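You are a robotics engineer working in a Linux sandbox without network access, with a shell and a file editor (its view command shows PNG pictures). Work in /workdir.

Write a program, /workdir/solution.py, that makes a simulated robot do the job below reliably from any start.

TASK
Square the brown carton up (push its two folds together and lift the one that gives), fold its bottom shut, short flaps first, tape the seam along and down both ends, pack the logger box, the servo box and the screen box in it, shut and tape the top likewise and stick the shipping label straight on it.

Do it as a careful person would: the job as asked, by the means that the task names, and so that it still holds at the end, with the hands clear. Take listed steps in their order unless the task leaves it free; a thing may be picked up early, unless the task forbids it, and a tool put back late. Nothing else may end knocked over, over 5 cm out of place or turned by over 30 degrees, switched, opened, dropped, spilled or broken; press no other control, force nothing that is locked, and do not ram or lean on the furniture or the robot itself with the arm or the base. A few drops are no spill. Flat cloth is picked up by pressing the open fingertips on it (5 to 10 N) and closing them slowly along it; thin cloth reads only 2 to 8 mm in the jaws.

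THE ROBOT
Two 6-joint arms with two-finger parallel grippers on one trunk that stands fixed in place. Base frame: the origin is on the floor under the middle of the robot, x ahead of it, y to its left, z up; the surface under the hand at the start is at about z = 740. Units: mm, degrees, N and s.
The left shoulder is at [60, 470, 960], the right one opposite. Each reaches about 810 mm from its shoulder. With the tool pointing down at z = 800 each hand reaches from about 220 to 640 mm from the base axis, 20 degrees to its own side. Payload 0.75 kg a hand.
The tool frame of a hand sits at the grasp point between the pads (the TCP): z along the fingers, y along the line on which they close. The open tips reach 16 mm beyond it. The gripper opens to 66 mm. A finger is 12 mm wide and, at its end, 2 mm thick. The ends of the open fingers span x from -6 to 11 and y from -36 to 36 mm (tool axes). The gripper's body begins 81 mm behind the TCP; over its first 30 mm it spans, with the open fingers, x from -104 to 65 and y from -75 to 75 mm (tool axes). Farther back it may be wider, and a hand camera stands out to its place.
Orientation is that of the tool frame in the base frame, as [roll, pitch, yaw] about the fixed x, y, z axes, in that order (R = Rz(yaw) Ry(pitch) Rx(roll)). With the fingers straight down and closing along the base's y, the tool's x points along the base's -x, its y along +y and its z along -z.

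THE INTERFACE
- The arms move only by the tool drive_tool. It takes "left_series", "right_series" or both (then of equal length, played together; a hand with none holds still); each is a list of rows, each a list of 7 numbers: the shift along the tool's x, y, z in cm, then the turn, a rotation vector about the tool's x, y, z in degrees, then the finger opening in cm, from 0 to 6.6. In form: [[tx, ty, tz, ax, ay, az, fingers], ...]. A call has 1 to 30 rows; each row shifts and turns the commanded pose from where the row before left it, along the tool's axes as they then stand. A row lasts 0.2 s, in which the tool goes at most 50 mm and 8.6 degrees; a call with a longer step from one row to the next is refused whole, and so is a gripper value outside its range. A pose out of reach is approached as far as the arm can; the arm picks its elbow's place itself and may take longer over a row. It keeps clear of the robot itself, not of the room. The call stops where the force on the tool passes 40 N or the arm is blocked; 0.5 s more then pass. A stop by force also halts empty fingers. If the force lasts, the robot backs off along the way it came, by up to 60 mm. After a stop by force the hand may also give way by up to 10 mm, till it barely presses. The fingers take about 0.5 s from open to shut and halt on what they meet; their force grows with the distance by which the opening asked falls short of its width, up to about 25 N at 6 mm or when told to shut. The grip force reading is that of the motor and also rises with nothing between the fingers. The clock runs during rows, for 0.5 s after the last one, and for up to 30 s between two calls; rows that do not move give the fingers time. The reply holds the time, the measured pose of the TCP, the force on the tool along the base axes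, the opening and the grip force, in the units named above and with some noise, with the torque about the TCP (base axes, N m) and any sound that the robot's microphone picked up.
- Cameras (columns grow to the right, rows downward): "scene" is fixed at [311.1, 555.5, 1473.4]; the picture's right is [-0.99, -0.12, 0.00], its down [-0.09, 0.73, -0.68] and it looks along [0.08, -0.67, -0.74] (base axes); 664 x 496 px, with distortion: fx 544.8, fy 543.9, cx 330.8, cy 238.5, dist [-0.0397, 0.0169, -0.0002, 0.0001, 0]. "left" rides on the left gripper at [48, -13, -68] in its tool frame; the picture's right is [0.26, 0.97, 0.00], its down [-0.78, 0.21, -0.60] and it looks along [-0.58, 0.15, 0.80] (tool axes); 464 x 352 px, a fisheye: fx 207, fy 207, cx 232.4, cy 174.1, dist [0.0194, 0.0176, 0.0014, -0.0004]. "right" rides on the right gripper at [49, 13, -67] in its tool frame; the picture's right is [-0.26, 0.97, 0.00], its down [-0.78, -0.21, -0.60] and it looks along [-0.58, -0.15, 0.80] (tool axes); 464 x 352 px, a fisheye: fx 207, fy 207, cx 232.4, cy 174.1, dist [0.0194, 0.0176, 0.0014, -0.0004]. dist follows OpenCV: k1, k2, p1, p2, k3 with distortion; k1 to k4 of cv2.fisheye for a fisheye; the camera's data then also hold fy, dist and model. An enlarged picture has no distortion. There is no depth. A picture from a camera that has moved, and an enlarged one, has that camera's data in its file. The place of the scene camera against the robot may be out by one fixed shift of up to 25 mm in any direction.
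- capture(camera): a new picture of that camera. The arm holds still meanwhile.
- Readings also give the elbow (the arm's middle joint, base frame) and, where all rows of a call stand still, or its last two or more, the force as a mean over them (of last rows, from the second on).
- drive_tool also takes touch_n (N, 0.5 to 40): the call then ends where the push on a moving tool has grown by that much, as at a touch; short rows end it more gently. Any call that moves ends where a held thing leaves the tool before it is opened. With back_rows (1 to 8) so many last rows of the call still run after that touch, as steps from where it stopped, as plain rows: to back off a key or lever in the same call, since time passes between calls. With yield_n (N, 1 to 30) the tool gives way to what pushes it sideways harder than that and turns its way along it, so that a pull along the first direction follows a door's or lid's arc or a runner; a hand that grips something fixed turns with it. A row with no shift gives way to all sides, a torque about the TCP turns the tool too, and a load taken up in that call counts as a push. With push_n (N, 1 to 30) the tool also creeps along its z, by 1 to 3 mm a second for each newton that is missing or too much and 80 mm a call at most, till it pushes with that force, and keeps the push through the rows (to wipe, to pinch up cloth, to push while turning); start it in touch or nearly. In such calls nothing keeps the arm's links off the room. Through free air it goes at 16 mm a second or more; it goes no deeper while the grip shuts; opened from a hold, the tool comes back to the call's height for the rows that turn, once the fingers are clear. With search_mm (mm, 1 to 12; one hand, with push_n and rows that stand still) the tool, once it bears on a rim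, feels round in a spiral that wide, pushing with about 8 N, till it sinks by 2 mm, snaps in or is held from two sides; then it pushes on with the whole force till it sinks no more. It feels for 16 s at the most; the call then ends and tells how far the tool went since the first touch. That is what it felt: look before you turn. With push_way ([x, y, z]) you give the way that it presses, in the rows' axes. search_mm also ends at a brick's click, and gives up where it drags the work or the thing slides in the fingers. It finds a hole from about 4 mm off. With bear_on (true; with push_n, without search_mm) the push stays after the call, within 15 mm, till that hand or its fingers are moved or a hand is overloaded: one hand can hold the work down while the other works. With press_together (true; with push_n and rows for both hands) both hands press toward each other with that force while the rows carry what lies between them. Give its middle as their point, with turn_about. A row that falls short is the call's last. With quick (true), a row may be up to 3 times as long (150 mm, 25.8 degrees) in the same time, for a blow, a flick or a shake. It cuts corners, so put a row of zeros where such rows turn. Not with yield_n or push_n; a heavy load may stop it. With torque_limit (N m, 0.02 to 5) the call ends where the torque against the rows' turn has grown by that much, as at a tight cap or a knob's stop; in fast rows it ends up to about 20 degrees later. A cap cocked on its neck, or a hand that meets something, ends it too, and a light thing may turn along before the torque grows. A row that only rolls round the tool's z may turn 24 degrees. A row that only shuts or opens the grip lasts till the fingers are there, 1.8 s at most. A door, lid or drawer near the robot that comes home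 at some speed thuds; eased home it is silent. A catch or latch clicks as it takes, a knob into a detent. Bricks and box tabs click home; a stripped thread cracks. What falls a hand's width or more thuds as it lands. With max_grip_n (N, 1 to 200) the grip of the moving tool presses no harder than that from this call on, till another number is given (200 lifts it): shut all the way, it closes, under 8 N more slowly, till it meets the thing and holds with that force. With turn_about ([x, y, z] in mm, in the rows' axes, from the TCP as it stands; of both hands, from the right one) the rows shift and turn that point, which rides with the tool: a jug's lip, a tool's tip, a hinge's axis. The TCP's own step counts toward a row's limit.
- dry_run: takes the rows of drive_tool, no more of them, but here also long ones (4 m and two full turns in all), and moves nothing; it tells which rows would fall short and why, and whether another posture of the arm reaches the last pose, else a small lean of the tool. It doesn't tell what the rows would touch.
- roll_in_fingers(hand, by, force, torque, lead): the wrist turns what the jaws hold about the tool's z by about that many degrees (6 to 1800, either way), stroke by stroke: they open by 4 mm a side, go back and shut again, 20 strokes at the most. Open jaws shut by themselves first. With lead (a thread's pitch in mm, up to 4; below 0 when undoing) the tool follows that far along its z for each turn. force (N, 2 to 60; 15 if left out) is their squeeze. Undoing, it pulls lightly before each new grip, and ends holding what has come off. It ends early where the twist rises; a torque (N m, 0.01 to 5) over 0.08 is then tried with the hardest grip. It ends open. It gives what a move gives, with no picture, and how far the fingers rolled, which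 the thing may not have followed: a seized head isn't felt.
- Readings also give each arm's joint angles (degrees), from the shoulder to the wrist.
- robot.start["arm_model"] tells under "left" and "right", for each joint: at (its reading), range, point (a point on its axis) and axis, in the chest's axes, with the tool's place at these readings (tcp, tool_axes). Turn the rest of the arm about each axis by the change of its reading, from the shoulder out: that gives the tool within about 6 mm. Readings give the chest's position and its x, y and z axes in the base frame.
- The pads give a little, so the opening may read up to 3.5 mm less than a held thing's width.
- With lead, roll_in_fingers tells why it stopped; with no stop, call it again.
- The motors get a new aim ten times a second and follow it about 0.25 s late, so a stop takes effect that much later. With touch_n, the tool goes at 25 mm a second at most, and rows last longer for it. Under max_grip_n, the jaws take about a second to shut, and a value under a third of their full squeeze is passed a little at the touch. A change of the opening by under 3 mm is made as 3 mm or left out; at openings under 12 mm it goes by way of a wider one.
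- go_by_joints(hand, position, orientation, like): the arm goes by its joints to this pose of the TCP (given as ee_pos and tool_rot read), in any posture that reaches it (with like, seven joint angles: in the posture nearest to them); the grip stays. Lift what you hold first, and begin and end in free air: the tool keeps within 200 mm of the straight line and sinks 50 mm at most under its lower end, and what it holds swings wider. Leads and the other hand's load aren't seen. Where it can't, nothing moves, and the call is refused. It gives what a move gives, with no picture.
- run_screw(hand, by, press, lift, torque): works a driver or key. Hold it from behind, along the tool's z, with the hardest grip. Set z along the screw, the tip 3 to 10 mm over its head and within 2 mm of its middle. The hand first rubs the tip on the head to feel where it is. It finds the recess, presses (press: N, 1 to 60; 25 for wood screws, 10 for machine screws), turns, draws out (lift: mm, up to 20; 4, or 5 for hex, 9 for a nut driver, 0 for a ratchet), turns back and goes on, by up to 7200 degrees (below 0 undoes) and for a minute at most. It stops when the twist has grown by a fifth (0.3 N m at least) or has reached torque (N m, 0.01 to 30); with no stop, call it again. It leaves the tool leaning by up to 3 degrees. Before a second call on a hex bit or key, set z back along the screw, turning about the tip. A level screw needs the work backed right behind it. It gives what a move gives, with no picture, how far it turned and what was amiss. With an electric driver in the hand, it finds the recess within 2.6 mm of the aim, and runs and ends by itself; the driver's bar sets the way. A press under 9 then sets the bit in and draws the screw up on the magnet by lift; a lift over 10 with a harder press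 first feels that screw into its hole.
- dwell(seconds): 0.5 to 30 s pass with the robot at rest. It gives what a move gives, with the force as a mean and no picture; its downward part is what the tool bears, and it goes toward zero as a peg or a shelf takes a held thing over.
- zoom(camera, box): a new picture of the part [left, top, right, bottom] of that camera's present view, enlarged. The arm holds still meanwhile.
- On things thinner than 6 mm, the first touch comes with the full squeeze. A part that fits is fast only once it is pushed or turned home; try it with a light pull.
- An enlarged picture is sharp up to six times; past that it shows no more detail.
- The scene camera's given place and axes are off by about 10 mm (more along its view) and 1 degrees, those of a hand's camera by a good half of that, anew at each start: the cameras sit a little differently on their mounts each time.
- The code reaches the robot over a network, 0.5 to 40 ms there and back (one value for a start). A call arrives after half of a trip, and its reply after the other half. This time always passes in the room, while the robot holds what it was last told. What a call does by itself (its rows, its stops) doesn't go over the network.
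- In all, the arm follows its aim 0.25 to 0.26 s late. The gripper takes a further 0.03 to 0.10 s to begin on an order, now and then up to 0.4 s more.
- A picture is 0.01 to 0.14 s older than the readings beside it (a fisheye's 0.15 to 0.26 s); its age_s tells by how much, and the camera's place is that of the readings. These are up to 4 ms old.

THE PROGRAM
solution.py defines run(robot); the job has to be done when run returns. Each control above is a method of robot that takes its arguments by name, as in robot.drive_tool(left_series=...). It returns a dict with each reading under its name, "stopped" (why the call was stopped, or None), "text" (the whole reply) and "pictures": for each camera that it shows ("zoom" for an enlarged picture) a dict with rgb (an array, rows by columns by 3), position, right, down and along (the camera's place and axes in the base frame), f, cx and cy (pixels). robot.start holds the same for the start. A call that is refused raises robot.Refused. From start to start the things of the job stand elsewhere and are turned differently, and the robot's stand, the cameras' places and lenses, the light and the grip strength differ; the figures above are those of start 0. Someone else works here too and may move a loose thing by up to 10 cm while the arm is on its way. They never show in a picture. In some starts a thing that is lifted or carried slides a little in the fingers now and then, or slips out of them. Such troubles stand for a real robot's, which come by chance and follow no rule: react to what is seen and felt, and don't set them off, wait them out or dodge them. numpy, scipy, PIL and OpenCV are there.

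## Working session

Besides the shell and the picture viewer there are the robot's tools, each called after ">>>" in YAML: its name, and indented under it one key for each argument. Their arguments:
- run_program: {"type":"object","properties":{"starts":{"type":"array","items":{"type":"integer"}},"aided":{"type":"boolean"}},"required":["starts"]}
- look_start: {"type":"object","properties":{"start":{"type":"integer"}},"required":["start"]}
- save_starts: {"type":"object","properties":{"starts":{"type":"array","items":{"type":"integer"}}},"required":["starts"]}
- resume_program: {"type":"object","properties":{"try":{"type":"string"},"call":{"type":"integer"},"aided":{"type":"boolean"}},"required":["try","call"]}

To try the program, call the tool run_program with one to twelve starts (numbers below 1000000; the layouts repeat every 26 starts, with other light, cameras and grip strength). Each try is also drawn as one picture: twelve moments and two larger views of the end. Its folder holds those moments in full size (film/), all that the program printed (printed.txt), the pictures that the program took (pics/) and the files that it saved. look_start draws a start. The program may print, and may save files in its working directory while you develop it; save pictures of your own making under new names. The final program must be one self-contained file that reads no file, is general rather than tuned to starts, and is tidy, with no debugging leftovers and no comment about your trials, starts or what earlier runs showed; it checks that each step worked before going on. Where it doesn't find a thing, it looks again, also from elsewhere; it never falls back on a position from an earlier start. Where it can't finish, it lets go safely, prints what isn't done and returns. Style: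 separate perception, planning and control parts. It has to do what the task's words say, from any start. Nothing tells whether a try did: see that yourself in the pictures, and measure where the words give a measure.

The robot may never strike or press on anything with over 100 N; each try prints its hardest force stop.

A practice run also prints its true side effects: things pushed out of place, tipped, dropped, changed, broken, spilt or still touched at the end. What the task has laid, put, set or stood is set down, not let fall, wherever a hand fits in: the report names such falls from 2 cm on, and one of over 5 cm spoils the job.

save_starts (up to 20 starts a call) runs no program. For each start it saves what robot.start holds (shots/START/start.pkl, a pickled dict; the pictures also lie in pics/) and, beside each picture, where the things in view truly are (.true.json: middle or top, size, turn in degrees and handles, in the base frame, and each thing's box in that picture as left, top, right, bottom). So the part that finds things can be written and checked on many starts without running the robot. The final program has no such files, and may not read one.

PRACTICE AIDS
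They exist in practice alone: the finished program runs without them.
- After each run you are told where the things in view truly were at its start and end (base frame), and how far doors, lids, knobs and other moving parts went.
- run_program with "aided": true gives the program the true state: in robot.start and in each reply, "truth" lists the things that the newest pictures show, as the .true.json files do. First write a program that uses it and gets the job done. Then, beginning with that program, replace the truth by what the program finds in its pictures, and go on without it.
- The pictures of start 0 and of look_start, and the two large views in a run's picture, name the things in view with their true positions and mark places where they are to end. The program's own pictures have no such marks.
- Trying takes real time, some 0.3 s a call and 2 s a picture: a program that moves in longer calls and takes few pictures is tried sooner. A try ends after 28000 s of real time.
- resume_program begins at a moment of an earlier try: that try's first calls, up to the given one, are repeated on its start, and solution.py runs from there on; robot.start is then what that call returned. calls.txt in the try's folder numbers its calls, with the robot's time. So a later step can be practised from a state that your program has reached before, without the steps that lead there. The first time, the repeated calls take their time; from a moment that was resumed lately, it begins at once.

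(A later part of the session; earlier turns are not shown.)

```bash
cd /workdir && ls -la . dev && wc -l dev/*.py && cat dev/core.py
```

```text
.:
total 56
drwxr-xr-x  9 agent agent  4096 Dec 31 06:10 .
drwxr-xr-x 22 root  root   4096 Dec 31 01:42 ..
drwxr-xr-x  3 agent agent  4096 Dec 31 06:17 dev
drwxr-xr-x  3 agent agent  4096 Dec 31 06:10 dev_ctx9_backup
-rw-r--r--  1 agent agent   518 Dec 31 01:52 mont.py
drwxr-xr-x  2 agent agent  4096 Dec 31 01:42 pics
drwxr-xr-x 98 agent agent  4096 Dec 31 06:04 runs
drwxr-xr-x 28 agent agent  4096 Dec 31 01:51 shots
-rw-r--r--  1 agent agent   167 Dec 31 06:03 solution.py
drwxr-xr-x  3 agent agent  4096 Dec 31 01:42 start0
drwxr-xr-x  2 agent agent  4096 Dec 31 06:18 tmp

dev:
total 152
drwxr-xr-x 3 agent agent  4096 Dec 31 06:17 .
drwxr-xr-x 9 agent agent  4096 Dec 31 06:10 ..
drwxr-xr-x 2 agent agent  4096 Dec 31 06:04 __pycache__
-rw-r--r-- 1 agent agent  8073 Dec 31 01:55 base.py
-rw-r--r-- 1 agent agent  3391 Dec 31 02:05 bot.py
-rw-r--r-- 1 agent agent   811 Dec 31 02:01 c1.py
-rw-r--r-- 1 agent agent  1928 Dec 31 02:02 c2.py
-rw-r--r-- 1 agent agent  1064 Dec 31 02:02 c3.py
-rw-r--r-- 1 agent agent 14814 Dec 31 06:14 core.py
-rw-r--r-- 1 agent agent  4314 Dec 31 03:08 dbg.py
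-rw-r--r-- 1 agent agent  5325 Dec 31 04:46 ex.py
-rw-r--r-- 1 agent agent  4622 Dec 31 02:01 fit.py
-rw-r--r-- 1 agent agent  2433 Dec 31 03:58 hand.py
-rw-r--r-- 1 agent agent   259 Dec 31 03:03 hist.py
-rw-r--r-- 1 agent agent  1055 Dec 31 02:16 id.py
-rw-r--r-- 1 agent agent   788 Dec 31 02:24 id2.py
-rw-r--r-- 1 agent agent   478 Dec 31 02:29 id3.py
-rw-r--r-- 1 agent agent 19379 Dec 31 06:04 job.py
-rw-r--r-- 1 agent agent   925 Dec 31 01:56 ortho.py
-rw-r--r-- 1 agent agent  1483 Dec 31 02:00 ov.py
-rw-r--r-- 1 agent agent  3356 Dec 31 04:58 plan.py
-rw-r--r-- 1 agent agent  2213 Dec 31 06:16 sdbg.py
-rw-r--r-- 1 agent agent 16062 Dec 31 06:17 see.py
-rw-r--r-- 1 agent agent  1052 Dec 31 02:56 shapes.py
  156 dev/base.py
   59 dev/bot.py
   12 dev/c1.py
   31 dev/c2.py
   15 dev/c3.py
  373 dev/core.py
   66 dev/dbg.py
   72 dev/ex.py
   82 dev/fit.py
   37 dev/hand.py
    8 dev/hist.py
   17 dev/id.py
   11 dev/id2.py
   11 dev/id3.py
  328 dev/job.py
   17 dev/ortho.py
   25 dev/ov.py
   70 dev/plan.py
   33 dev/sdbg.py
  308 dev/see.py
   24 dev/shapes.py
 1755 total
"""geometry, kinematics, low-level control"""
import numpy as np
from scipy.spatial.transform import Rotation

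SIDES = ('left', 'right')
X, Y, Z = np.eye(3)
TABLE = 740.0


def vec(*a):
    return np.array(a, float)


def unit(v):
    return np.asarray(v, float) / np.linalg.norm(v)


def norm(v):
    return float(np.linalg.norm(v))


def sind(a):
    return np.sin(np.radians(a))


def cosd(a):
    return np.cos(np.radians(a))


def atand(y, x):
    return np.degrees(np.arctan2(y, x))


def wrap(a, period=360):
    return (a + period / 2) % period - period / 2


def cross(a, b):
    return np.array([a[1] * b[2] - a[2] * b[1], a[2] * b[0] - a[0] * b[2], a[0] * b[1] - a[1] * b[0]])


def turn(v):
    """Rotation matrix of a rotation vector in degrees."""
    a = norm(v)
    if a < 1e-9:
        return np.eye(3)
    x, y, z = v / a
    k = np.array([[0, -z, y], [z, 0, -x], [-y, x, 0]])
    return np.eye(3) + sind(a) * k + (1 - cosd(a)) * k @ k


def rotvec(R):
    return Rotation.from_matrix(R).as_rotvec(degrees=True)


def axes(z, x=None, y=None):
    """Right-handed axes with this z, and x or y as near to the given one as can be."""
    z = unit(z)
    y = unit(cross(z, x)) if y is None else unit(y - z * (y @ z))
    return np.c_[cross(y, z), y, z]


class Pose:
    def __init__(self, p=(0, 0, 0), R=np.eye(3)):
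        self.p, self.R = np.array(p, float), R

    def __matmul__(self, other):
        return Pose(self.at(other.p), self.R @ other.R)

    def __add__(self, shift):
        return Pose(self.p + shift, self.R)

    def __sub__(self, shift):
        return Pose(self.p - shift, self.R)

    def inv(self):
        return Pose(-self.p @ self.R, self.R.T)

    def at(self, *point):
        return np.array(point if len(point) == 3 else point[0], float) @ self.R.T + self.p

    def local(self, point):
        return (point - self.p) @ self.R

    def nudged(self, d):
        return Pose(self.p + d[:3], turn(d[3:]) @ self.R)

    def minus(self, other):
        return np.r_[self.p - other.p, rotvec(self.R @ other.R.T)]

    def turned(self, v, about):
        R = turn(v)
        return Pose(about + R @ (self.p - about), R @ self.R)

    def toward(self, other, share):
        return self.nudged(other.minus(self) * share)


UPPER, FORE, HAND = np.hypot(300, 60), 300.0, 199.7
LIMITS = np.array([[-175, -104, 2, -175, -105, -175], [175, 70, 178, 175, 126, 175]], float)
TOOL_AXES = np.array([[0, 0, 1], [0, 1, 0], [-1, 0, 0.]])
SIGN = {'left': 1, 'right': -1}


def shoulder(side):
    return vec(60, 470 * SIGN[side], 960)


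def chain(side, q):
    """Tool pose, and a point and the direction of each joint's axis."""
    s, S = SIGN[side], shoulder(side)
    upper = turn(-s * q[0] * Z) @ turn(q[1] * Y)
    elbow = S + upper @ vec(60, 0, 300)
    fore = upper @ turn((q[2] - 90) * Y)
    wrist = elbow + fore[:, 0] * FORE
    hand = fore @ turn(-s * q[3] * X) @ turn(q[4] * Y)
    tool = Pose(wrist + hand[:, 0] * HAND, hand @ turn(-s * q[5] * X) @ TOOL_AXES)
    return (tool, np.array([S, S, elbow, wrist, wrist, wrist]),
            np.array([-s * Z, upper[:, 1], upper[:, 1], -s * fore[:, 0], hand[:, 1], -s * hand[:, 0]]))


def fk(side, q):
    return chain(side, q)[0]


def ik(side, pose, near=None, margin=0, by_bend=False):
    """Joint angles for a pose (the wrist's posture nearest to near), or None."""
    s = SIGN[side]
    w = pose.p - pose.R[:, 2] * HAND - shoulder(side)
    d = norm(w)
    if not 60 < d < UPPER + FORE - 1:
        return None
    azimuth, rise = atand(w[1], w[0]), atand(w[2], np.hypot(w[0], w[1]))
    upper = rise + np.degrees(np.arccos((UPPER ** 2 + d * d - FORE ** 2) / (2 * UPPER * d)))
    fore = rise - np.degrees(np.arccos((FORE ** 2 + d * d - UPPER ** 2) / (2 * FORE * d)))
    q2 = atand(300, 60) - upper
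    T = (turn(azimuth * Z) @ turn(-fore * Y)).T @ pose.R
    z, found = T[:, 2], []
    for flip in (1, -1):
        bend = flip * np.degrees(np.arccos(np.clip(z[0], -1, 1)))
        roll = atand(flip * z[1], -flip * z[2])
        rest = (turn(roll * X) @ turn(bend * Y)).T @ T
        found.append(vec(-s * azimuth, q2, 90 - fore - q2, -s * roll, bend, -s * atand(rest[2, 1], rest[1, 1])))
    q = found[0] if near is None else min(found, key=lambda q: np.abs(wrap(q - near))[[4] if by_bend else [3, 4, 5]].sum())
    if margin is None or (np.all(q > LIMITS[0] + margin) and np.all(q < LIMITS[1] - margin)):
        return q
    return None


def weight_torques(side, q, load=(0, Z)):
    tool, points, dirs = chain(side, q)
    S, elbow, wrist = points[1:4]
    parts = [(.8, (S + elbow) / 2, 1), (.8, elbow + (wrist - elbow) * .61, 2), (.85, tool.at(0, 0, -107), 5),
             (load[0], tool.at(load[1]), 5)]
    tau = np.zeros(6)
    for mass, centre, last in parts:
        arm = (centre - points) / 1000
        tau[:last + 1] += (9.81 * mass * (dirs[:, 1] * arm[:, 0] - dirs[:, 0] * arm[:, 1]))[:last + 1]
    return tau


def filled(poses):
    """The path through these poses in short steps."""
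    path = poses[:1]
    for a, b in zip(poses, poses[1:]):
        d = b.minus(a)
        n = int(max(norm(d[:3]) / 50, norm(d[3:]) / 12)) + 1
        path += [a.nudged(d * k / n) for k in range(1, n + 1)]
    return path


def posture(side, poses, now=None):
    """(room to the joints' ends in degrees, first joint angles) of the wrist posture that suits a path best."""
    found, poses = [], filled(poses)
    for near in (vec(0, 0, 0, 0, 90, 0), vec(0, 0, 0, 0, -90, 0)) if now is None else (now,):
        room, path = 60, []
        for pose in poses:
            q = ik(side, pose, path[-1] if path else near, None, by_bend=not path and now is None)
            if q is None:
                room = -360
                break
            step = np.abs(q - path[-1]).max() if path else 0
            room = min(room, *(q - LIMITS[0]), *(LIMITS[1] - q), 2 * (q[2] - 20), 70 - step)
            path.append(q)
        found.append((room - .02 * np.abs([q[3:] for q in path] or 0).mean(), path[0] if path else None))
    return max(found, key=lambda f: f[0])


SAG, GIVE = vec(0, .137, .125, .68, .32, .3), vec(.73, .17, .15, .62, .31, 3)
DRAG, DRAG_LOAD = vec(.13, .2, .5, .2, .3, .2), vec(0, .09, 0, 0, 0, 0)


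class Failed(Exception):
    pass


class Arm:
    """What is known of one arm. Poses are true ones: the readings corrected by the errors of its joints and of its base."""

    def __init__(self, side, reading):
        self.side = side
        self.errors = np.zeros(11)
        self.fix = np.zeros(6)
        self.lead = np.zeros(6)
        self.load = (0, Z)
        self.push = (np.zeros(3), 16 * Z)
        self.grip = 66.0
        self.read(reading)
        self.goal = self.pose
        self.aim = self.q
        self.sent = self.reading

    def read(self, r):
        s = self.side
        self.reading = Pose(r[s + '_ee_pos'], Rotation.from_euler('xyz', r[s + '_tool_rot'], degrees=True).as_matrix())
        joints = np.delete(np.array(r[s + '_joint angles'], float), 2)
        q = ik(s, self.reading, joints, None)
        self.q = joints if q is None or np.abs(q - joints).max() > 3 else q
        self.force = np.array(r[s + '_contact_force'], float)
        self.moment = np.array(r[s + '_moment'], float)
        self.gap, self.squeeze = r[s + '_finger_gap'], r[s + '_grasp_force']

    @property
    def offset(self):
        return self.errors[:6]

    @property
    def base(self):
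        return Pose().turned(vec(*self.errors[9:], 0), shoulder(self.side)) + self.errors[6:9]

    @property
    def pose(self):
        return self.base @ fk(self.side, self.q + self.offset)

    @property
    def error(self):
        return self.pose.minus(self.goal)

    def settle(self):
        """After a stop the robot's command is where the arm stands."""
        self.goal, self.aim, self.lead, self.sent = self.pose, self.q, np.zeros(6), self.reading

    def command(self, goal, near, lead, posture=False):
        """Joint target, friction lead and the pose to command so that the tool truly comes to goal."""
        q = ik(self.side, self.base.inv() @ goal.nudged(self.fix), near, None)
        if q is None or np.abs(q - near).max() > (100 if abs(q[4]) > 15 else 200) or np.any((q - self.offset - LIMITS[0]) * (LIMITS[1] - q + self.offset) < 0):
            raise Failed(f'the {self.side} hand cannot reach {goal.p.round()}')
        q = q - self.offset
        tau = weight_torques(self.side, q, self.load)
        drag = DRAG + DRAG_LOAD * np.abs(tau)
        lead = np.zeros(6) if lead is None else np.clip(lead + 8 * (q - near), -drag, drag)
        tool, points, dirs = chain(self.side, q)
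        force, point = self.push
        press = np.cross(dirs, tool.at(point) - points) @ force / 1000
        return q, lead, fk(self.side, q - SAG * tau + GIVE * press + lead)


class Control:
    def __init__(self, robot):
        self.robot = robot
        self.arms = {s: Arm(s, robot.start) for s in SIDES}
        self.reply = robot.start

    def __getitem__(self, side):
        return self.arms[side]

    def call(self, name, **args):
        reply = getattr(self.robot, name)(**args)
        if 'left_ee_pos' in reply:
            self.reply = reply
            for arm in self.arms.values():
                arm.read(reply)
        return reply

    def done(self):
        pass

    def jump(self, side, goal, near=None):
        """Go by the joints, through free air."""
        arm = self[side]
        arm.fix = np.zeros(6)
        q = ik(side, goal, near)
        if q is None:
            raise Failed(f'the {side} hand cannot reach {goal.p.round()}')
        q, _, sent = arm.command(goal, q, None)
        reply = self.call('go_by_joints', hand=side, position=sent.p.tolist(), like=np.insert(q, 2, 0).tolist(),
                          orientation=Rotation.from_matrix(sent.R).as_euler('xyz', degrees=True).tolist())
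        arm.goal, arm.aim, arm.sent, arm.lead = goal, q, sent, np.zeros(6)
        for s in SIDES:
            if reply['stopped'] and (s == side or f'({s} hand)' in reply['stopped']):
                self[s].settle()
        self.done()
        return not reply['stopped']

    def move(self, paths, speed=150, spin=30, grip={}, push={}, wait=0, relax=True, **options):
        """Move the hands together through their lists of poses; False if the robot stopped on the way."""
        paths = {s: p if isinstance(p, list) else [p] for s, p in paths.items()}
        count = max(map(len, paths.values()))
        goals = {s: [(self[s].goal, self[s].push[0])] for s in paths}
        for i in range(count):
            ends = {s: p[min(i, len(p) - 1)] or goals[s][-1][0] for s, p in paths.items()}
            steps = [ends[s].minus(goals[s][-1][0]) for s in paths]
            n = int(np.ceil(max(max(norm(d[:3]) / speed, norm(d[3:]) / spin, .01) for d in steps) * 5 - 1e-6))
            for s in paths:
                (pose, before), after = goals[s][-1], np.broadcast_to(push.get(s, self[s].push)[0], (count, 3))[i]
                goals[s] += [(pose.toward(ends[s], k / n), before + (after - before) * k / n) for k in range(1, n + 1)]
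        plan = {}
        for s in paths:
            arm = self[s]
            arm.grip = grip.get(s, arm.grip)
            plan[s] = [(arm.goal, arm.aim, arm.lead, arm.sent)]
            for goal, force in goals[s][1:] + goals[s][-1:] * (wait + relax):
                arm.push = (force, push.get(s, arm.push)[1])
                plan[s].append((goal, *arm.command(goal, *plan[s][-1][1:3])))
            if relax:
                plan[s].append((goal, *arm.command(goal, plan[s][-1][1], None)))
        return self.play(plan, options)

    def play(self, plan, options, tries=3):
        """Send each hand's list of (goal, joints, lead, command), which begins with its present state."""
        lists = list(plan.values())
        for i in reversed(range(1, len(lists[0]))):
            steps = [rows[i][3].minus(rows[i - 1][3]) for rows in lists]
            n = int(max(max(norm(d[:3]) / 45, norm(d[3:]) / 8) for d in steps)) + 1
            for rows in lists:
                rows[i:i] = [(*rows[i][:3], rows[i - 1][3].toward(rows[i][3], k / n)) for k in range(1, n)]
        for first in range(0, len(lists[0]) - 1, 30):
            part = {s: rows[first:first + 31] for s, rows in plan.items()}
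            series = {s + '_series': [[*(a[3].local(b[3].p) / 10).tolist(), *rotvec(a[3].R.T @ b[3].R).tolist(), self[s].grip / 10]
                                      for a, b in zip(rows, rows[1:])] for s, rows in part.items()}
            reply = self.call('drive_tool', **series, **options)
            short = [s for s in part if f'{s} hand out of reach' in reply['text']]
            stopped = reply['stopped'] or (short and 'out of reach')
            reached = len(part[s := next(iter(part))]) - 1
            if stopped:
                reached = min(range(reached + 1), key=lambda k: sum(norm(rows[k][3].minus(self[s].reading)) for s, rows in part.items()))
            for s, rows in part.items():
                arm = self[s]
                arm.goal, arm.aim, arm.lead, arm.sent = rows[reached]
                if reply['stopped'] and (f'({s} hand)' in stopped or len(part) == 1):
                    arm.settle()
                elif s in short:
                    arm.goal, arm.aim, arm.sent = arm.pose, arm.q, arm.sent.nudged(arm.error)
            self.done()
            if stopped and 'left the tool' in stopped and tries:
                rest = {s: [(self[s].goal, self[s].aim, self[s].lead, self[s].sent)] + rows[first + reached:] for s, rows in plan.items()}
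                return self.play(rest, options, tries - 1)
            if stopped:
                return False
        return True

    def trim(self, *sides, tol=1.2, free=(), tries=3):
        """Correct what is left between the hands and their goals, but for the free directions."""
        for _ in range(tries):
            off = []
            for s in sides:
                e = self[s].error
                for d in free:
                    e[:3] -= d * (e[:3] @ d)
                if norm(e[:3]) > tol or norm(e[3:]) > max(1, tol / 2):
                    self[s].fix = np.clip(self[s].fix - .8 * np.clip(e, -10, 10), -25, 25)
                    off.append(s)
            if not off or not self.move({s: None for s in off}):
                break

    def follow(self, paths, gain=.7, most=30, **options):
        """Go through the poses one by one against a load, making up for what the arms give way."""
        for poses in zip(*paths.values()):
            if not self.move(dict(zip(paths, poses)), relax=False, **options):
                return False
            for s in paths:
                self[s].fix[:3] = np.clip(self[s].fix[:3] - gain * self[s].error[:3], -most, most)
        return True
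```

```bash
cd /workdir && cat dev/plan.py && cat dev/see.py
```

```text
from core import *

HAND_BALLS = np.array([(0, 30, 0, 18), (0, -30, 0, 18), (0, 0, 0, 18), (0, 32, -45, 32), (0, -32, -45, 32), (0, 55, -90, 28), (0, -55, -90, 28),
                       (0, 0, -90, 35), (-88, 0, -122, 40), (-45, 0, -125, 30), (45, 0, -88, 32), (0, 0, -150, 42), (0, 0, -200, 45)], float)


def balls(side, q, held=()):
    """Balls (x, y, z, radius) that cover the hand, what it holds and the arm."""
    tool, points, _ = chain(side, q)
    S, elbow, wrist = points[1:4]
    hand = np.vstack([HAND_BALLS, *held])
    arm = [(*(wrist + (elbow - wrist) * t), 42) for t in (.2, .4, .6, .8, 1)] + [(*(elbow + (S - elbow) * t), 48) for t in (.2, .4)]
    return np.vstack([np.c_[tool.at(hand[:, :3]), hand[:, 3]], arm])


def depth(points, block):
    """Distance of points from a block (pose, half size); below zero inside it."""
    d = np.abs(block[0].local(points)) - block[1]
    return np.linalg.norm(np.maximum(d, 0), axis=1) + np.minimum(d.max(1), 0)


def clearance(mine, blocks, other=None):
    gaps = [(depth(mine[:, :3], b) - mine[:, 3]).min() for b in blocks]
    if other is not None:
        gaps.append((np.linalg.norm(mine[:, None, :3] - other[:, :3], axis=2) - mine[:, 3:] - other[:, 3]).min())
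    return min(gaps)


def route(side, start, end, blocks, other, held=(), margin=30):
    """Joint angles to pass through from start to end, clear of the blocks and of the other arm's balls."""
    room = lambda q: clearance(balls(side, q, held), blocks, other)
    weights = vec(3, 2.5, 2, 1, 1, .6)
    far = lambda a, b: norm((a - b) * weights)
    tight = [(q, room(q) - 2) for q in (start, end)]

    def free(a, b):
        shares = np.linspace(0, 1, int(far(a, b) / 12) + 3)[1:-1]
        for t in sorted(shares, key=lambda t: abs(t - .5) % .25):
            q = a + (b - a) * t
            if room(q) < min(margin, *(least + far(q, at) / 3 for at, least in tight)):
                return False
        return True

    if free(start, end):
        return [end]
    rng, found = np.random.default_rng(0), []
    for n in range(1500):
        shares = np.sort(rng.uniform(-.1, 1.1, 1 + (n > 300)))
        vias = [np.clip(start + (end - start) * t + rng.normal(size=6) * min(45, 15 + n / 10), LIMITS[0] + 8, LIMITS[1] - 8) for t in shares]
        path = [start, *vias, end]
        length = sum(far(a, b) for a, b in zip(path, path[1:]))
        if all(length < f[0] for f in found) and all(room(q) > margin for q in vias) and all(free(a, b) for a, b in zip(path, path[1:])):
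            found.append((length, path[1:]))
        if found and n > 120:
            return found[-1][1]
    raise Failed(f'there is no free way for the {side} arm')


def hops(side, start, end):
    """A straight way of the joints, split till the tool keeps near a straight line in each part."""
    a, b = fk(side, start).p, fk(side, end).p
    between = [(fk(side, start + (end - start) * t).p, a + (b - a) * t) for t in (.25, .5, .75)]
    if all(norm(p - line) < 110 and p[2] > min(a[2], b[2]) - 25 for p, line in between) and np.abs(end - start).max() < 150:
        return [end]
    middle = (start + end) / 2
    return hops(side, start, middle) + hops(side, middle, end)


ROOM = [(Pose((500, 0, TABLE - 100)), vec(1000, 1500, 100)), (Pose((-140, 0, 733)), vec(300, 700, 100)),
        (Pose((1040, 0, 900)), vec(300, 1500, 250))]
"""perception"""
import cv2
from functools import partial
from scipy.ndimage import map_coordinates, uniform_filter1d
from plan import *

BOARD, FLAP = 3.5, 75.0
MAT = vec(.30, .45, .336)
FINGER = np.array([(x, y, z) for xs, ys, z in (((-4, 9), (0, 2), 16), ((-21, 23), (2, 20), -29), ((-28, 28), (4, 28), -52)) for x in xs for y in ys], float)


def colours(rgb):
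    """Masks of the colours that the things of the job have, in a balanced picture."""
    h, s, v = cv2.cvtColor(cv2.GaussianBlur(rgb, (0, 0), .6), cv2.COLOR_RGB2HSV).transpose(2, 0, 1)
    return dict(card=(h > 18) & (h < 47) & (s > .3) & (v > .2), teal=(h > 160) & (h < 192) & (s > .55) & (v > .12),
                blue=(h > 194) & (h < 232) & (s > .58) & (v > .1), white=(s < .23) & (v > .42) & ((h < 100) | (h > 170) | (s < .13)),
                roll=((h < 46) | (h > 345)) & (s > .48) & (v > .13),
                dark=v < .2, mat=(h > 95) & (h < 170) & (s > .2) & (s < .5) & (v > .15))


class Eye:
    """A hand's camera: its lens, its colour balance and its place on the hand."""

    def __init__(self, arm, picture):
        self.arm, self.f, self.centre = arm, vec(picture['f'], picture['fy']), vec(picture['cx'], picture['cy'])
        self.mount = arm.reading.inv() @ Pose(picture['position'], np.c_[picture['right'], picture['down'], picture['along']])
        self.shift = np.zeros(6)
        self.gain = np.ones(3)
        self.angle = np.linspace(0, 1.6, 800)
        self.radius = self.angle * np.polyval([*picture['dist'][::-1], 1], self.angle ** 2)

    def pixels(self, q):
        r = np.hypot(q[..., 0], q[..., 1]) + 1e-9
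        return q[..., :2] * (np.interp(np.arctan2(r, q[..., 2]), self.angle, self.radius) / r)[..., None] * self.f + self.centre

    def rays(self, uv):
        d = (uv - self.centre) / self.f
        r = np.linalg.norm(d, axis=-1, keepdims=True) + 1e-9
        angle = np.interp(r, self.radius, self.angle)
        return np.concatenate([d / r * np.sin(angle), np.cos(angle)], -1)

    def balance(self, pictures):
        rgb = np.vstack(pictures).astype(np.float32) / 255
        for _ in range(2):
            mat = colours(rgb * self.gain.astype(np.float32))['mat']
            self.gain = MAT / np.median(rgb[mat], 0)


class View:
    """A picture, with the arm's readings and the parts of it that the robot itself does not cover."""

    def __init__(self, eye, rgb, other=None):
        self.eye, self.q, self.gap, self.slop = eye, eye.arm.q, eye.arm.gap, np.zeros(6)
        self.rgb = (rgb * eye.gain / 255).astype(np.float32)
        self.masks = colours(self.rgb)
        self.other = other
        self.place()
        self.cover()

    def place(self):
        arm = self.eye.arm
        tool, points, dirs = chain(arm.side, self.q + arm.offset)
        self.tool, self.points, self.dirs = arm.base @ tool, points[[0, 1, 2, 3, 4, 5, 0, 0]], np.vstack([dirs, X, Y])
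        self.pose = (self.tool @ self.eye.mount.nudged(self.eye.shift)).nudged(self.slop)

    def cover(self):
        rows, columns = self.rgb.shape[:2]
        free = np.zeros((rows, columns), np.uint8)
        cv2.circle(free, self.eye.centre.astype(int), int(self.eye.f[0] * 1.08), 1, -1)
        free[:3] = free[rows - 25:] = 0
        mount = self.eye.mount.nudged(self.eye.shift)
        for s in (1, -1):
            outline = cv2.convexHull(self.eye.pixels(mount.local((FINGER + Y * self.gap / 2) * vec(1, s, 1))).astype(np.int32))
            cv2.fillPoly(free, [outline], 0)
            cv2.polylines(free, [outline], True, 0, 9)
        for *p, r in () if self.other is None else self.other:
            if self.pose.local(p)[2] > 0:
                cv2.circle(free, self.pixels(np.array(p)).astype(int), int(self.eye.f[0] * r / norm(p - self.pose.p)) + 2, 0, -1)
        self.free = free

    def pixels(self, points):
        return self.eye.pixels(self.pose.local(points))

    def read(self, image, uv):
        return map_coordinates(image.astype(np.float32), [uv[..., 1], uv[..., 0]], order=1)


class Thing:
    """A model made of blocks. shape(state) gives (pose, half size, colour) of each; spread is how unsure the state is."""

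    def __init__(self, shape, state, spread):
        self.shape, self.state, self.spread = shape, np.array(state, float), np.array(spread, float)

    def blocks(self, change=0):
        parts = self.shape(self.state + change)
        return np.array([b[0].p for b in parts]), np.array([b[0].R for b in parts]), np.array([b[1] for b in parts]), [b[2] for b in parts]


def stand(state, z=TABLE):
    return Pose((state[0], state[1], z), turn(Z * state[2]))


def carton_slabs(skew=90., flaps=np.zeros(8)):
    """(pose, half size) of each wall, its bottom flap and its top flap; x runs along the carton, y to its top."""
    d = vec(cosd(skew), 0, sind(skew)) * 75
    hinges = [-110 * X - d, 110 * X - d, 110 * X + d, -110 * X + d]
    slabs = []
    for i in range(4):
        a, b = hinges[i], hinges[(i + 1) % 4]
        along = unit(b - a)
        inward = cross(along, Y)
        length, height = norm(b - a) / 2, (45.5, 41.7)[i % 2]
        middle = (a + b - inward * BOARD) / 2
        slabs.append((Pose(middle, np.c_[along, Y, inward]), vec(length, height, BOARD / 2)))
        for end, fold in ((-Y, flaps[i]), (Y, flaps[i + 4])):
            out = end * cosd(fold) + inward * sind(fold)
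            slabs.append((Pose(middle + end * height + out * FLAP / 2, np.c_[along, out, cross(along, out)]),
                          vec(length - BOARD, FLAP / 2, BOARD / 2)))
    return slabs


def lying_carton(state):
    """x, y and turn of the wall that lies on the table, and the angle at its folds."""
    frame = stand(state, TABLE + BOARD) @ Pose(vec(cosd(state[3]), 0, sind(state[3])) * 75)
    return [(frame @ pose, half, 'card') for pose, half in carton_slabs(state[3])]


def box_shape(size, colour, state):
    return [(stand(state, TABLE + size[2] / 2), vec(*size) / 2, colour)]


def first_hits(origin, rays, centres, frames, halves):
    """Distance along each ray to each block (inf where it misses)."""
    o = np.einsum('bi,bij->bj', origin - centres, frames)[:, None]
    d = rays @ frames
    d = np.where(np.abs(d) < 1e-9, 1e-9, d)
    middle, half = -o / d, halves[:, None] / np.abs(d)
    enter, leave = (middle - half).max(2), (middle + half).min(2)
    return np.where((enter < leave) & (enter > 0), enter, np.inf)


def outline(view, centres, frames, halves, names, step=5):
    """Points where one colour ends in the view: block, place on it, pixel and outward direction."""
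    eye = np.einsum('bi,bij->bj', view.pose.p - centres, frames)
    block, place, way = [], [], []
    for b, (o, h) in enumerate(zip(eye, halves)):
        for axis in np.flatnonzero(h > 4):
            i, j = (axis + 1) % 3, (axis + 2) % 3
            n = int(np.clip(2 * h[axis] * view.eye.f[0] / norm(o) / step, 2, 30))
            for si, sj in ((1, 1), (1, -1), (-1, 1), (-1, -1)):
                if (si * o[i] > h[i]) != (sj * o[j] > h[j]):
                    p = np.zeros((n, 3))
                    p[:, axis], p[:, i], p[:, j] = np.linspace(-1, 1, n + 2)[1:-1] * h[axis], si * h[i], sj * h[j]
                    block += [b] * n
                    way += [axis] * n
                    place.append(p)
    block, place = np.array(block), np.vstack(place)
    points = centres[block] + np.einsum('nij,nj->ni', frames[block], place)
    uv = view.pixels(points)
    along = view.pixels(points + frames[block, :, way]) - uv
    out = np.c_[-along[:, 1], along[:, 0]] / (np.linalg.norm(along, axis=1, keepdims=True) + 1e-9)
    keep = view.read(view.free, uv) > .99
    block, place, uv, out = block[keep], place[keep], uv[keep], out[keep]
    def first(offset):
        t = first_hits(view.pose.p, view.eye.rays(uv + out * offset) @ view.pose.R.T, centres, frames, halves)
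        return np.where(np.isfinite(t.min(0)), t.argmin(0), -1)
    out[first(.1) == block] *= -1
    kinds = np.array([*names, ''])
    keep = (first(-.1) == block) & (kinds[first(.1)] != kinds[block]) & (kinds[first(2.5)] != kinds[block]) & (kinds[block] != 'dark')
    return block[keep], place[keep], uv[keep], out[keep]


def edges(view, kinds, uv, out, reach):
    """How far along out each colour truly ends (pixels), and whether that could be told."""
    s = np.arange(-reach - 4, reach + 4.1, .5)
    line = uv[:, None] + out[:, None] * s[:, None]
    inside = np.zeros(line.shape[:2])
    for kind in set(kinds):
        inside[kinds == kind] = view.read(view.masks[kind], line[kinds == kind])
    share, free = uniform_filter1d(inside, 5), uniform_filter1d(view.read(view.free, line), 9)
    score = share[:, 4:-12] * (1 - share[:, 12:-4]) * (free[:, 8:-8] > .99)
    best = (score * (1 - .3 * (s[8:-8] / reach) ** 2)).argmax(1)
    rows = np.arange(len(uv))
    offset, good = s[8:-8][best], score[rows, best] > .6
    for _ in range(2):
        near = uv[:, None] + out[:, None] * (offset[:, None] + np.linspace(-2.5, 2.5, 11))[..., None]
        profile = np.stack([view.read(view.rgb[..., c], near) for c in range(3)], -1)
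        contrast = profile[:, :2].mean(1) - profile[:, -2:].mean(1)
        mix = np.einsum('nkc,nc->nk', profile - profile[:, -2:].mean(1, keepdims=True), contrast) / (np.sum(contrast ** 2, 1, keepdims=True) + 1e-9)
        offset = offset + np.clip(np.clip(mix, 0, 1)[:, 1:-1].sum(1) * .5 - 2.25, -1.5, 1.5)
    return offset, good & (np.linalg.norm(contrast, axis=1) > .06)


SLOP = vec(.5, .5, .5, .1, .1, .1)
ARM_SPREAD, MOUNT_SPREAD = vec(.6, .6, .6, 2, 1.2, 4, 2.5, 2.5, 2.5, .5, .5), vec(6, 6, 8, .6, .6, .6)


def fit(views, things, reaches=(12, 8, 5, 3, 2, 2), calibrate=False, slop=SLOP):
    """Bring the things' outlines onto the pictures' edges; gives for each thing the share of its outline that was found."""
    eyes = list(dict.fromkeys(v.eye for v in views)) if calibrate else []
    groups = [(t, 'state', t.spread) for t in things] + [(v, 'slop', slop) for v in views]
    groups += [g for e in eyes for g in ((e.arm, 'errors', ARM_SPREAD), (e, 'shift', MOUNT_SPREAD))]
    ends = np.cumsum([len(g[2]) for g in groups])
    span = {g[0]: slice(end - len(g[2]), end) for g, end in zip(groups, ends)}
    spread = np.concatenate([g[2] for g in groups]) + 1e-6
    x = np.concatenate([getattr(owner, name) for owner, name, _ in groups])
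    prior = np.where(np.arange(len(x)) < ends[len(things) - 1], x, 0)
    for reach in reaches:
        parts = [t.blocks() for t in things]
        centres, frames, halves = (np.concatenate([p[k] for p in parts]) for k in range(3))
        names, owner = np.concatenate([p[3] for p in parts]), np.concatenate([[k] * len(p[3]) for k, p in enumerate(parts)])
        first = np.cumsum([0] + [len(p[3]) for p in parts])
        moves = [(k, span[t].start + i, *(a - b for a, b in zip(t.blocks(np.eye(len(t.state))[i] * .01)[:2], parts[k])))
                 for k, t in enumerate(things) for i in np.flatnonzero(t.spread)]
        rows, errors, whose, tried = [], [], [], np.zeros(len(things))
        for v in views:
            block, place, uv, out = outline(v, centres, frames, halves, names)
            tried += np.bincount(owner[block], minlength=len(things))
            if not len(block):
                continue
            offset, good = edges(v, names[block], uv, out, reach)
            block, place, uv, out = block[good], place[good], uv[good], out[good]
            points = centres[block] + np.einsum('nij,nj->ni', frames[block], place)
            slope = np.stack([((v.pixels(points + d * .1) - uv) * out).sum(1) * 10 for d in np.eye(3)], 1)
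            J = np.zeros((len(block), len(x)))
            for k, column, shift, swing in moves:
                mine = owner[block] == k
                b = block[mine] - first[k]
                J[mine, column] = ((shift[b] + np.einsum('nij,nj->ni', swing[b], place[mine])) * slope[mine]).sum(1) * 100
            camera = -np.c_[slope, np.radians(np.cross(points - v.pose.p, slope))]
            J[:, span[v]] = camera
            if calibrate:
                J[:, span[v.eye]] = np.c_[camera[:, :3] @ v.tool.R, camera[:, 3:] @ v.tool.R]
                turns = camera @ np.c_[np.radians(np.cross(v.dirs, v.pose.p - v.points)), v.dirs].T
                J[:, span[v.eye.arm]] = np.c_[turns[:, :6], camera[:, :3], turns[:, 6:]]
            rows.append(J), errors.append(offset[good]), whose.append(owner[block])
        if not rows:
            return np.zeros(len(things))
        J, error, whose = np.vstack(rows), np.concatenate(errors), np.concatenate(whose)
        step = np.zeros(len(x))
        for scale in (reach / 2, reach / 4, reach / 6):
            weight = 1 / (1 + ((error - J @ step) / max(scale, .4)) ** 2) / max(scale, .6) ** 2
            normal = J.T @ (J * weight[:, None]) + np.diag(spread ** -2)
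            step = np.linalg.solve(normal, J.T @ (error * weight) + (prior - x) / spread ** 2)
        x = x + step
        for item, name, _ in groups:
            setattr(item, name, x[span[item]])
        for v in views:
            v.place()
    fit.last = dict(normal=normal - np.diag(spread ** -2), error=error - J @ step, cov=np.linalg.inv(normal), span=span, whose=whose, tried=tried)
    doubt = np.sqrt(np.diag(np.linalg.inv(normal)))
    for t in things:
        t.doubt = doubt[span[t]]
    return np.bincount(whose[np.abs(error - J @ step) < 1], minlength=len(things)) / np.maximum(tried, 12)


ROLLER = vec(142, -51, 0)
GUN_PARTS = [(Pose((-88, -17, 0)), vec(65, 10, 20), 'roll')] + [
    (Pose((38, 7.5, 0), turn(Z * a)), vec(54.5, 10.8, 25), 'roll') for a in np.arange(0, 180, 22.5)] + [(Pose(ROLLER), vec(11, 11, 25), 'dark')]


def gun_shape(state):
    return [(stand(state, TABLE + 29) @ pose, half, colour) for pose, half, colour in GUN_PARTS]


def label_shape(state):
    frame = stand(state, TABLE + 75)
    return [(frame, vec(57, 38, .3), 'white'), (frame @ Pose((26, 0, -38)), vec(59, 60, 37), 'dark')]


GRID = np.stack(np.meshgrid(np.arange(60, 820, 4.), np.arange(-760, 760, 4.), indexing='ij'), -1)


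def solid(mask, convex):
    """The mask without the holes that print leaves in it."""
    mask = cv2.morphologyEx(mask.astype(np.uint8), cv2.MORPH_CLOSE, np.ones((5, 5)))
    for contour in cv2.findContours(mask, cv2.RETR_EXTERNAL, cv2.CHAIN_APPROX_SIMPLE)[0]:
        if cv2.contourArea(contour) < 8000:
            cv2.fillPoly(mask, [cv2.convexHull(contour) if convex else contour], 1)
    return mask


def search(views, thing, level, turns, taken=()):
    """Likely states of a thing, best first, from where its colour fills all views at that height."""
    centres, frames, halves, names = Thing(thing.shape, np.r_[0, 0, 0, thing.state[3:]], thing.spread).blocks()
    points = np.dstack([GRID, np.full(GRID.shape[:2], level)])
    hits, seen = np.zeros((2, *GRID.shape[:2]), np.float32)
    for v in views:
        uv = v.pixels(points)
        free = v.read(v.free, uv)
        hits += free * v.read(solid(v.masks[names[0]], names[0] in ('teal', 'blue')), uv)
        seen += free
    filled = (hits / (seen + .3)) ** 2
    search.last = filled
    for block in taken:
        filled[depth(points.reshape(-1, 3), block).reshape(filled.shape) < 4] = 0
    corners = centres[:, None] + np.einsum('bij,bkj->bki', frames, halves[:, None] * np.array(list(np.ndindex(2, 2, 2))) * 2 - halves[:, None])
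    corners, found = corners[np.array(names) == names[0]], []
    size = int(np.abs(corners[..., :2]).max() * 1.5 / 4) + 8
    for angle in turns:
        inside = np.zeros((2 * size + 1,) * 2, np.uint8)
        for part in corners @ turn(Z * angle).T:
            cv2.fillConvexPoly(inside, cv2.convexHull(np.int32(np.round(part[:, 1::-1] / 4 + size))), 1)
        rim = cv2.dilate(inside, np.ones((9, 9))) - inside
        score = cv2.filter2D(filled, -1, inside / inside.sum() - rim / rim.sum(), borderType=cv2.BORDER_CONSTANT)
        at = np.unravel_index(score.argmax(), score.shape)
        found.append((score[at], np.r_[GRID[at], angle, thing.state[3:]]))
    return sorted(found, key=lambda f: -f[0])
```

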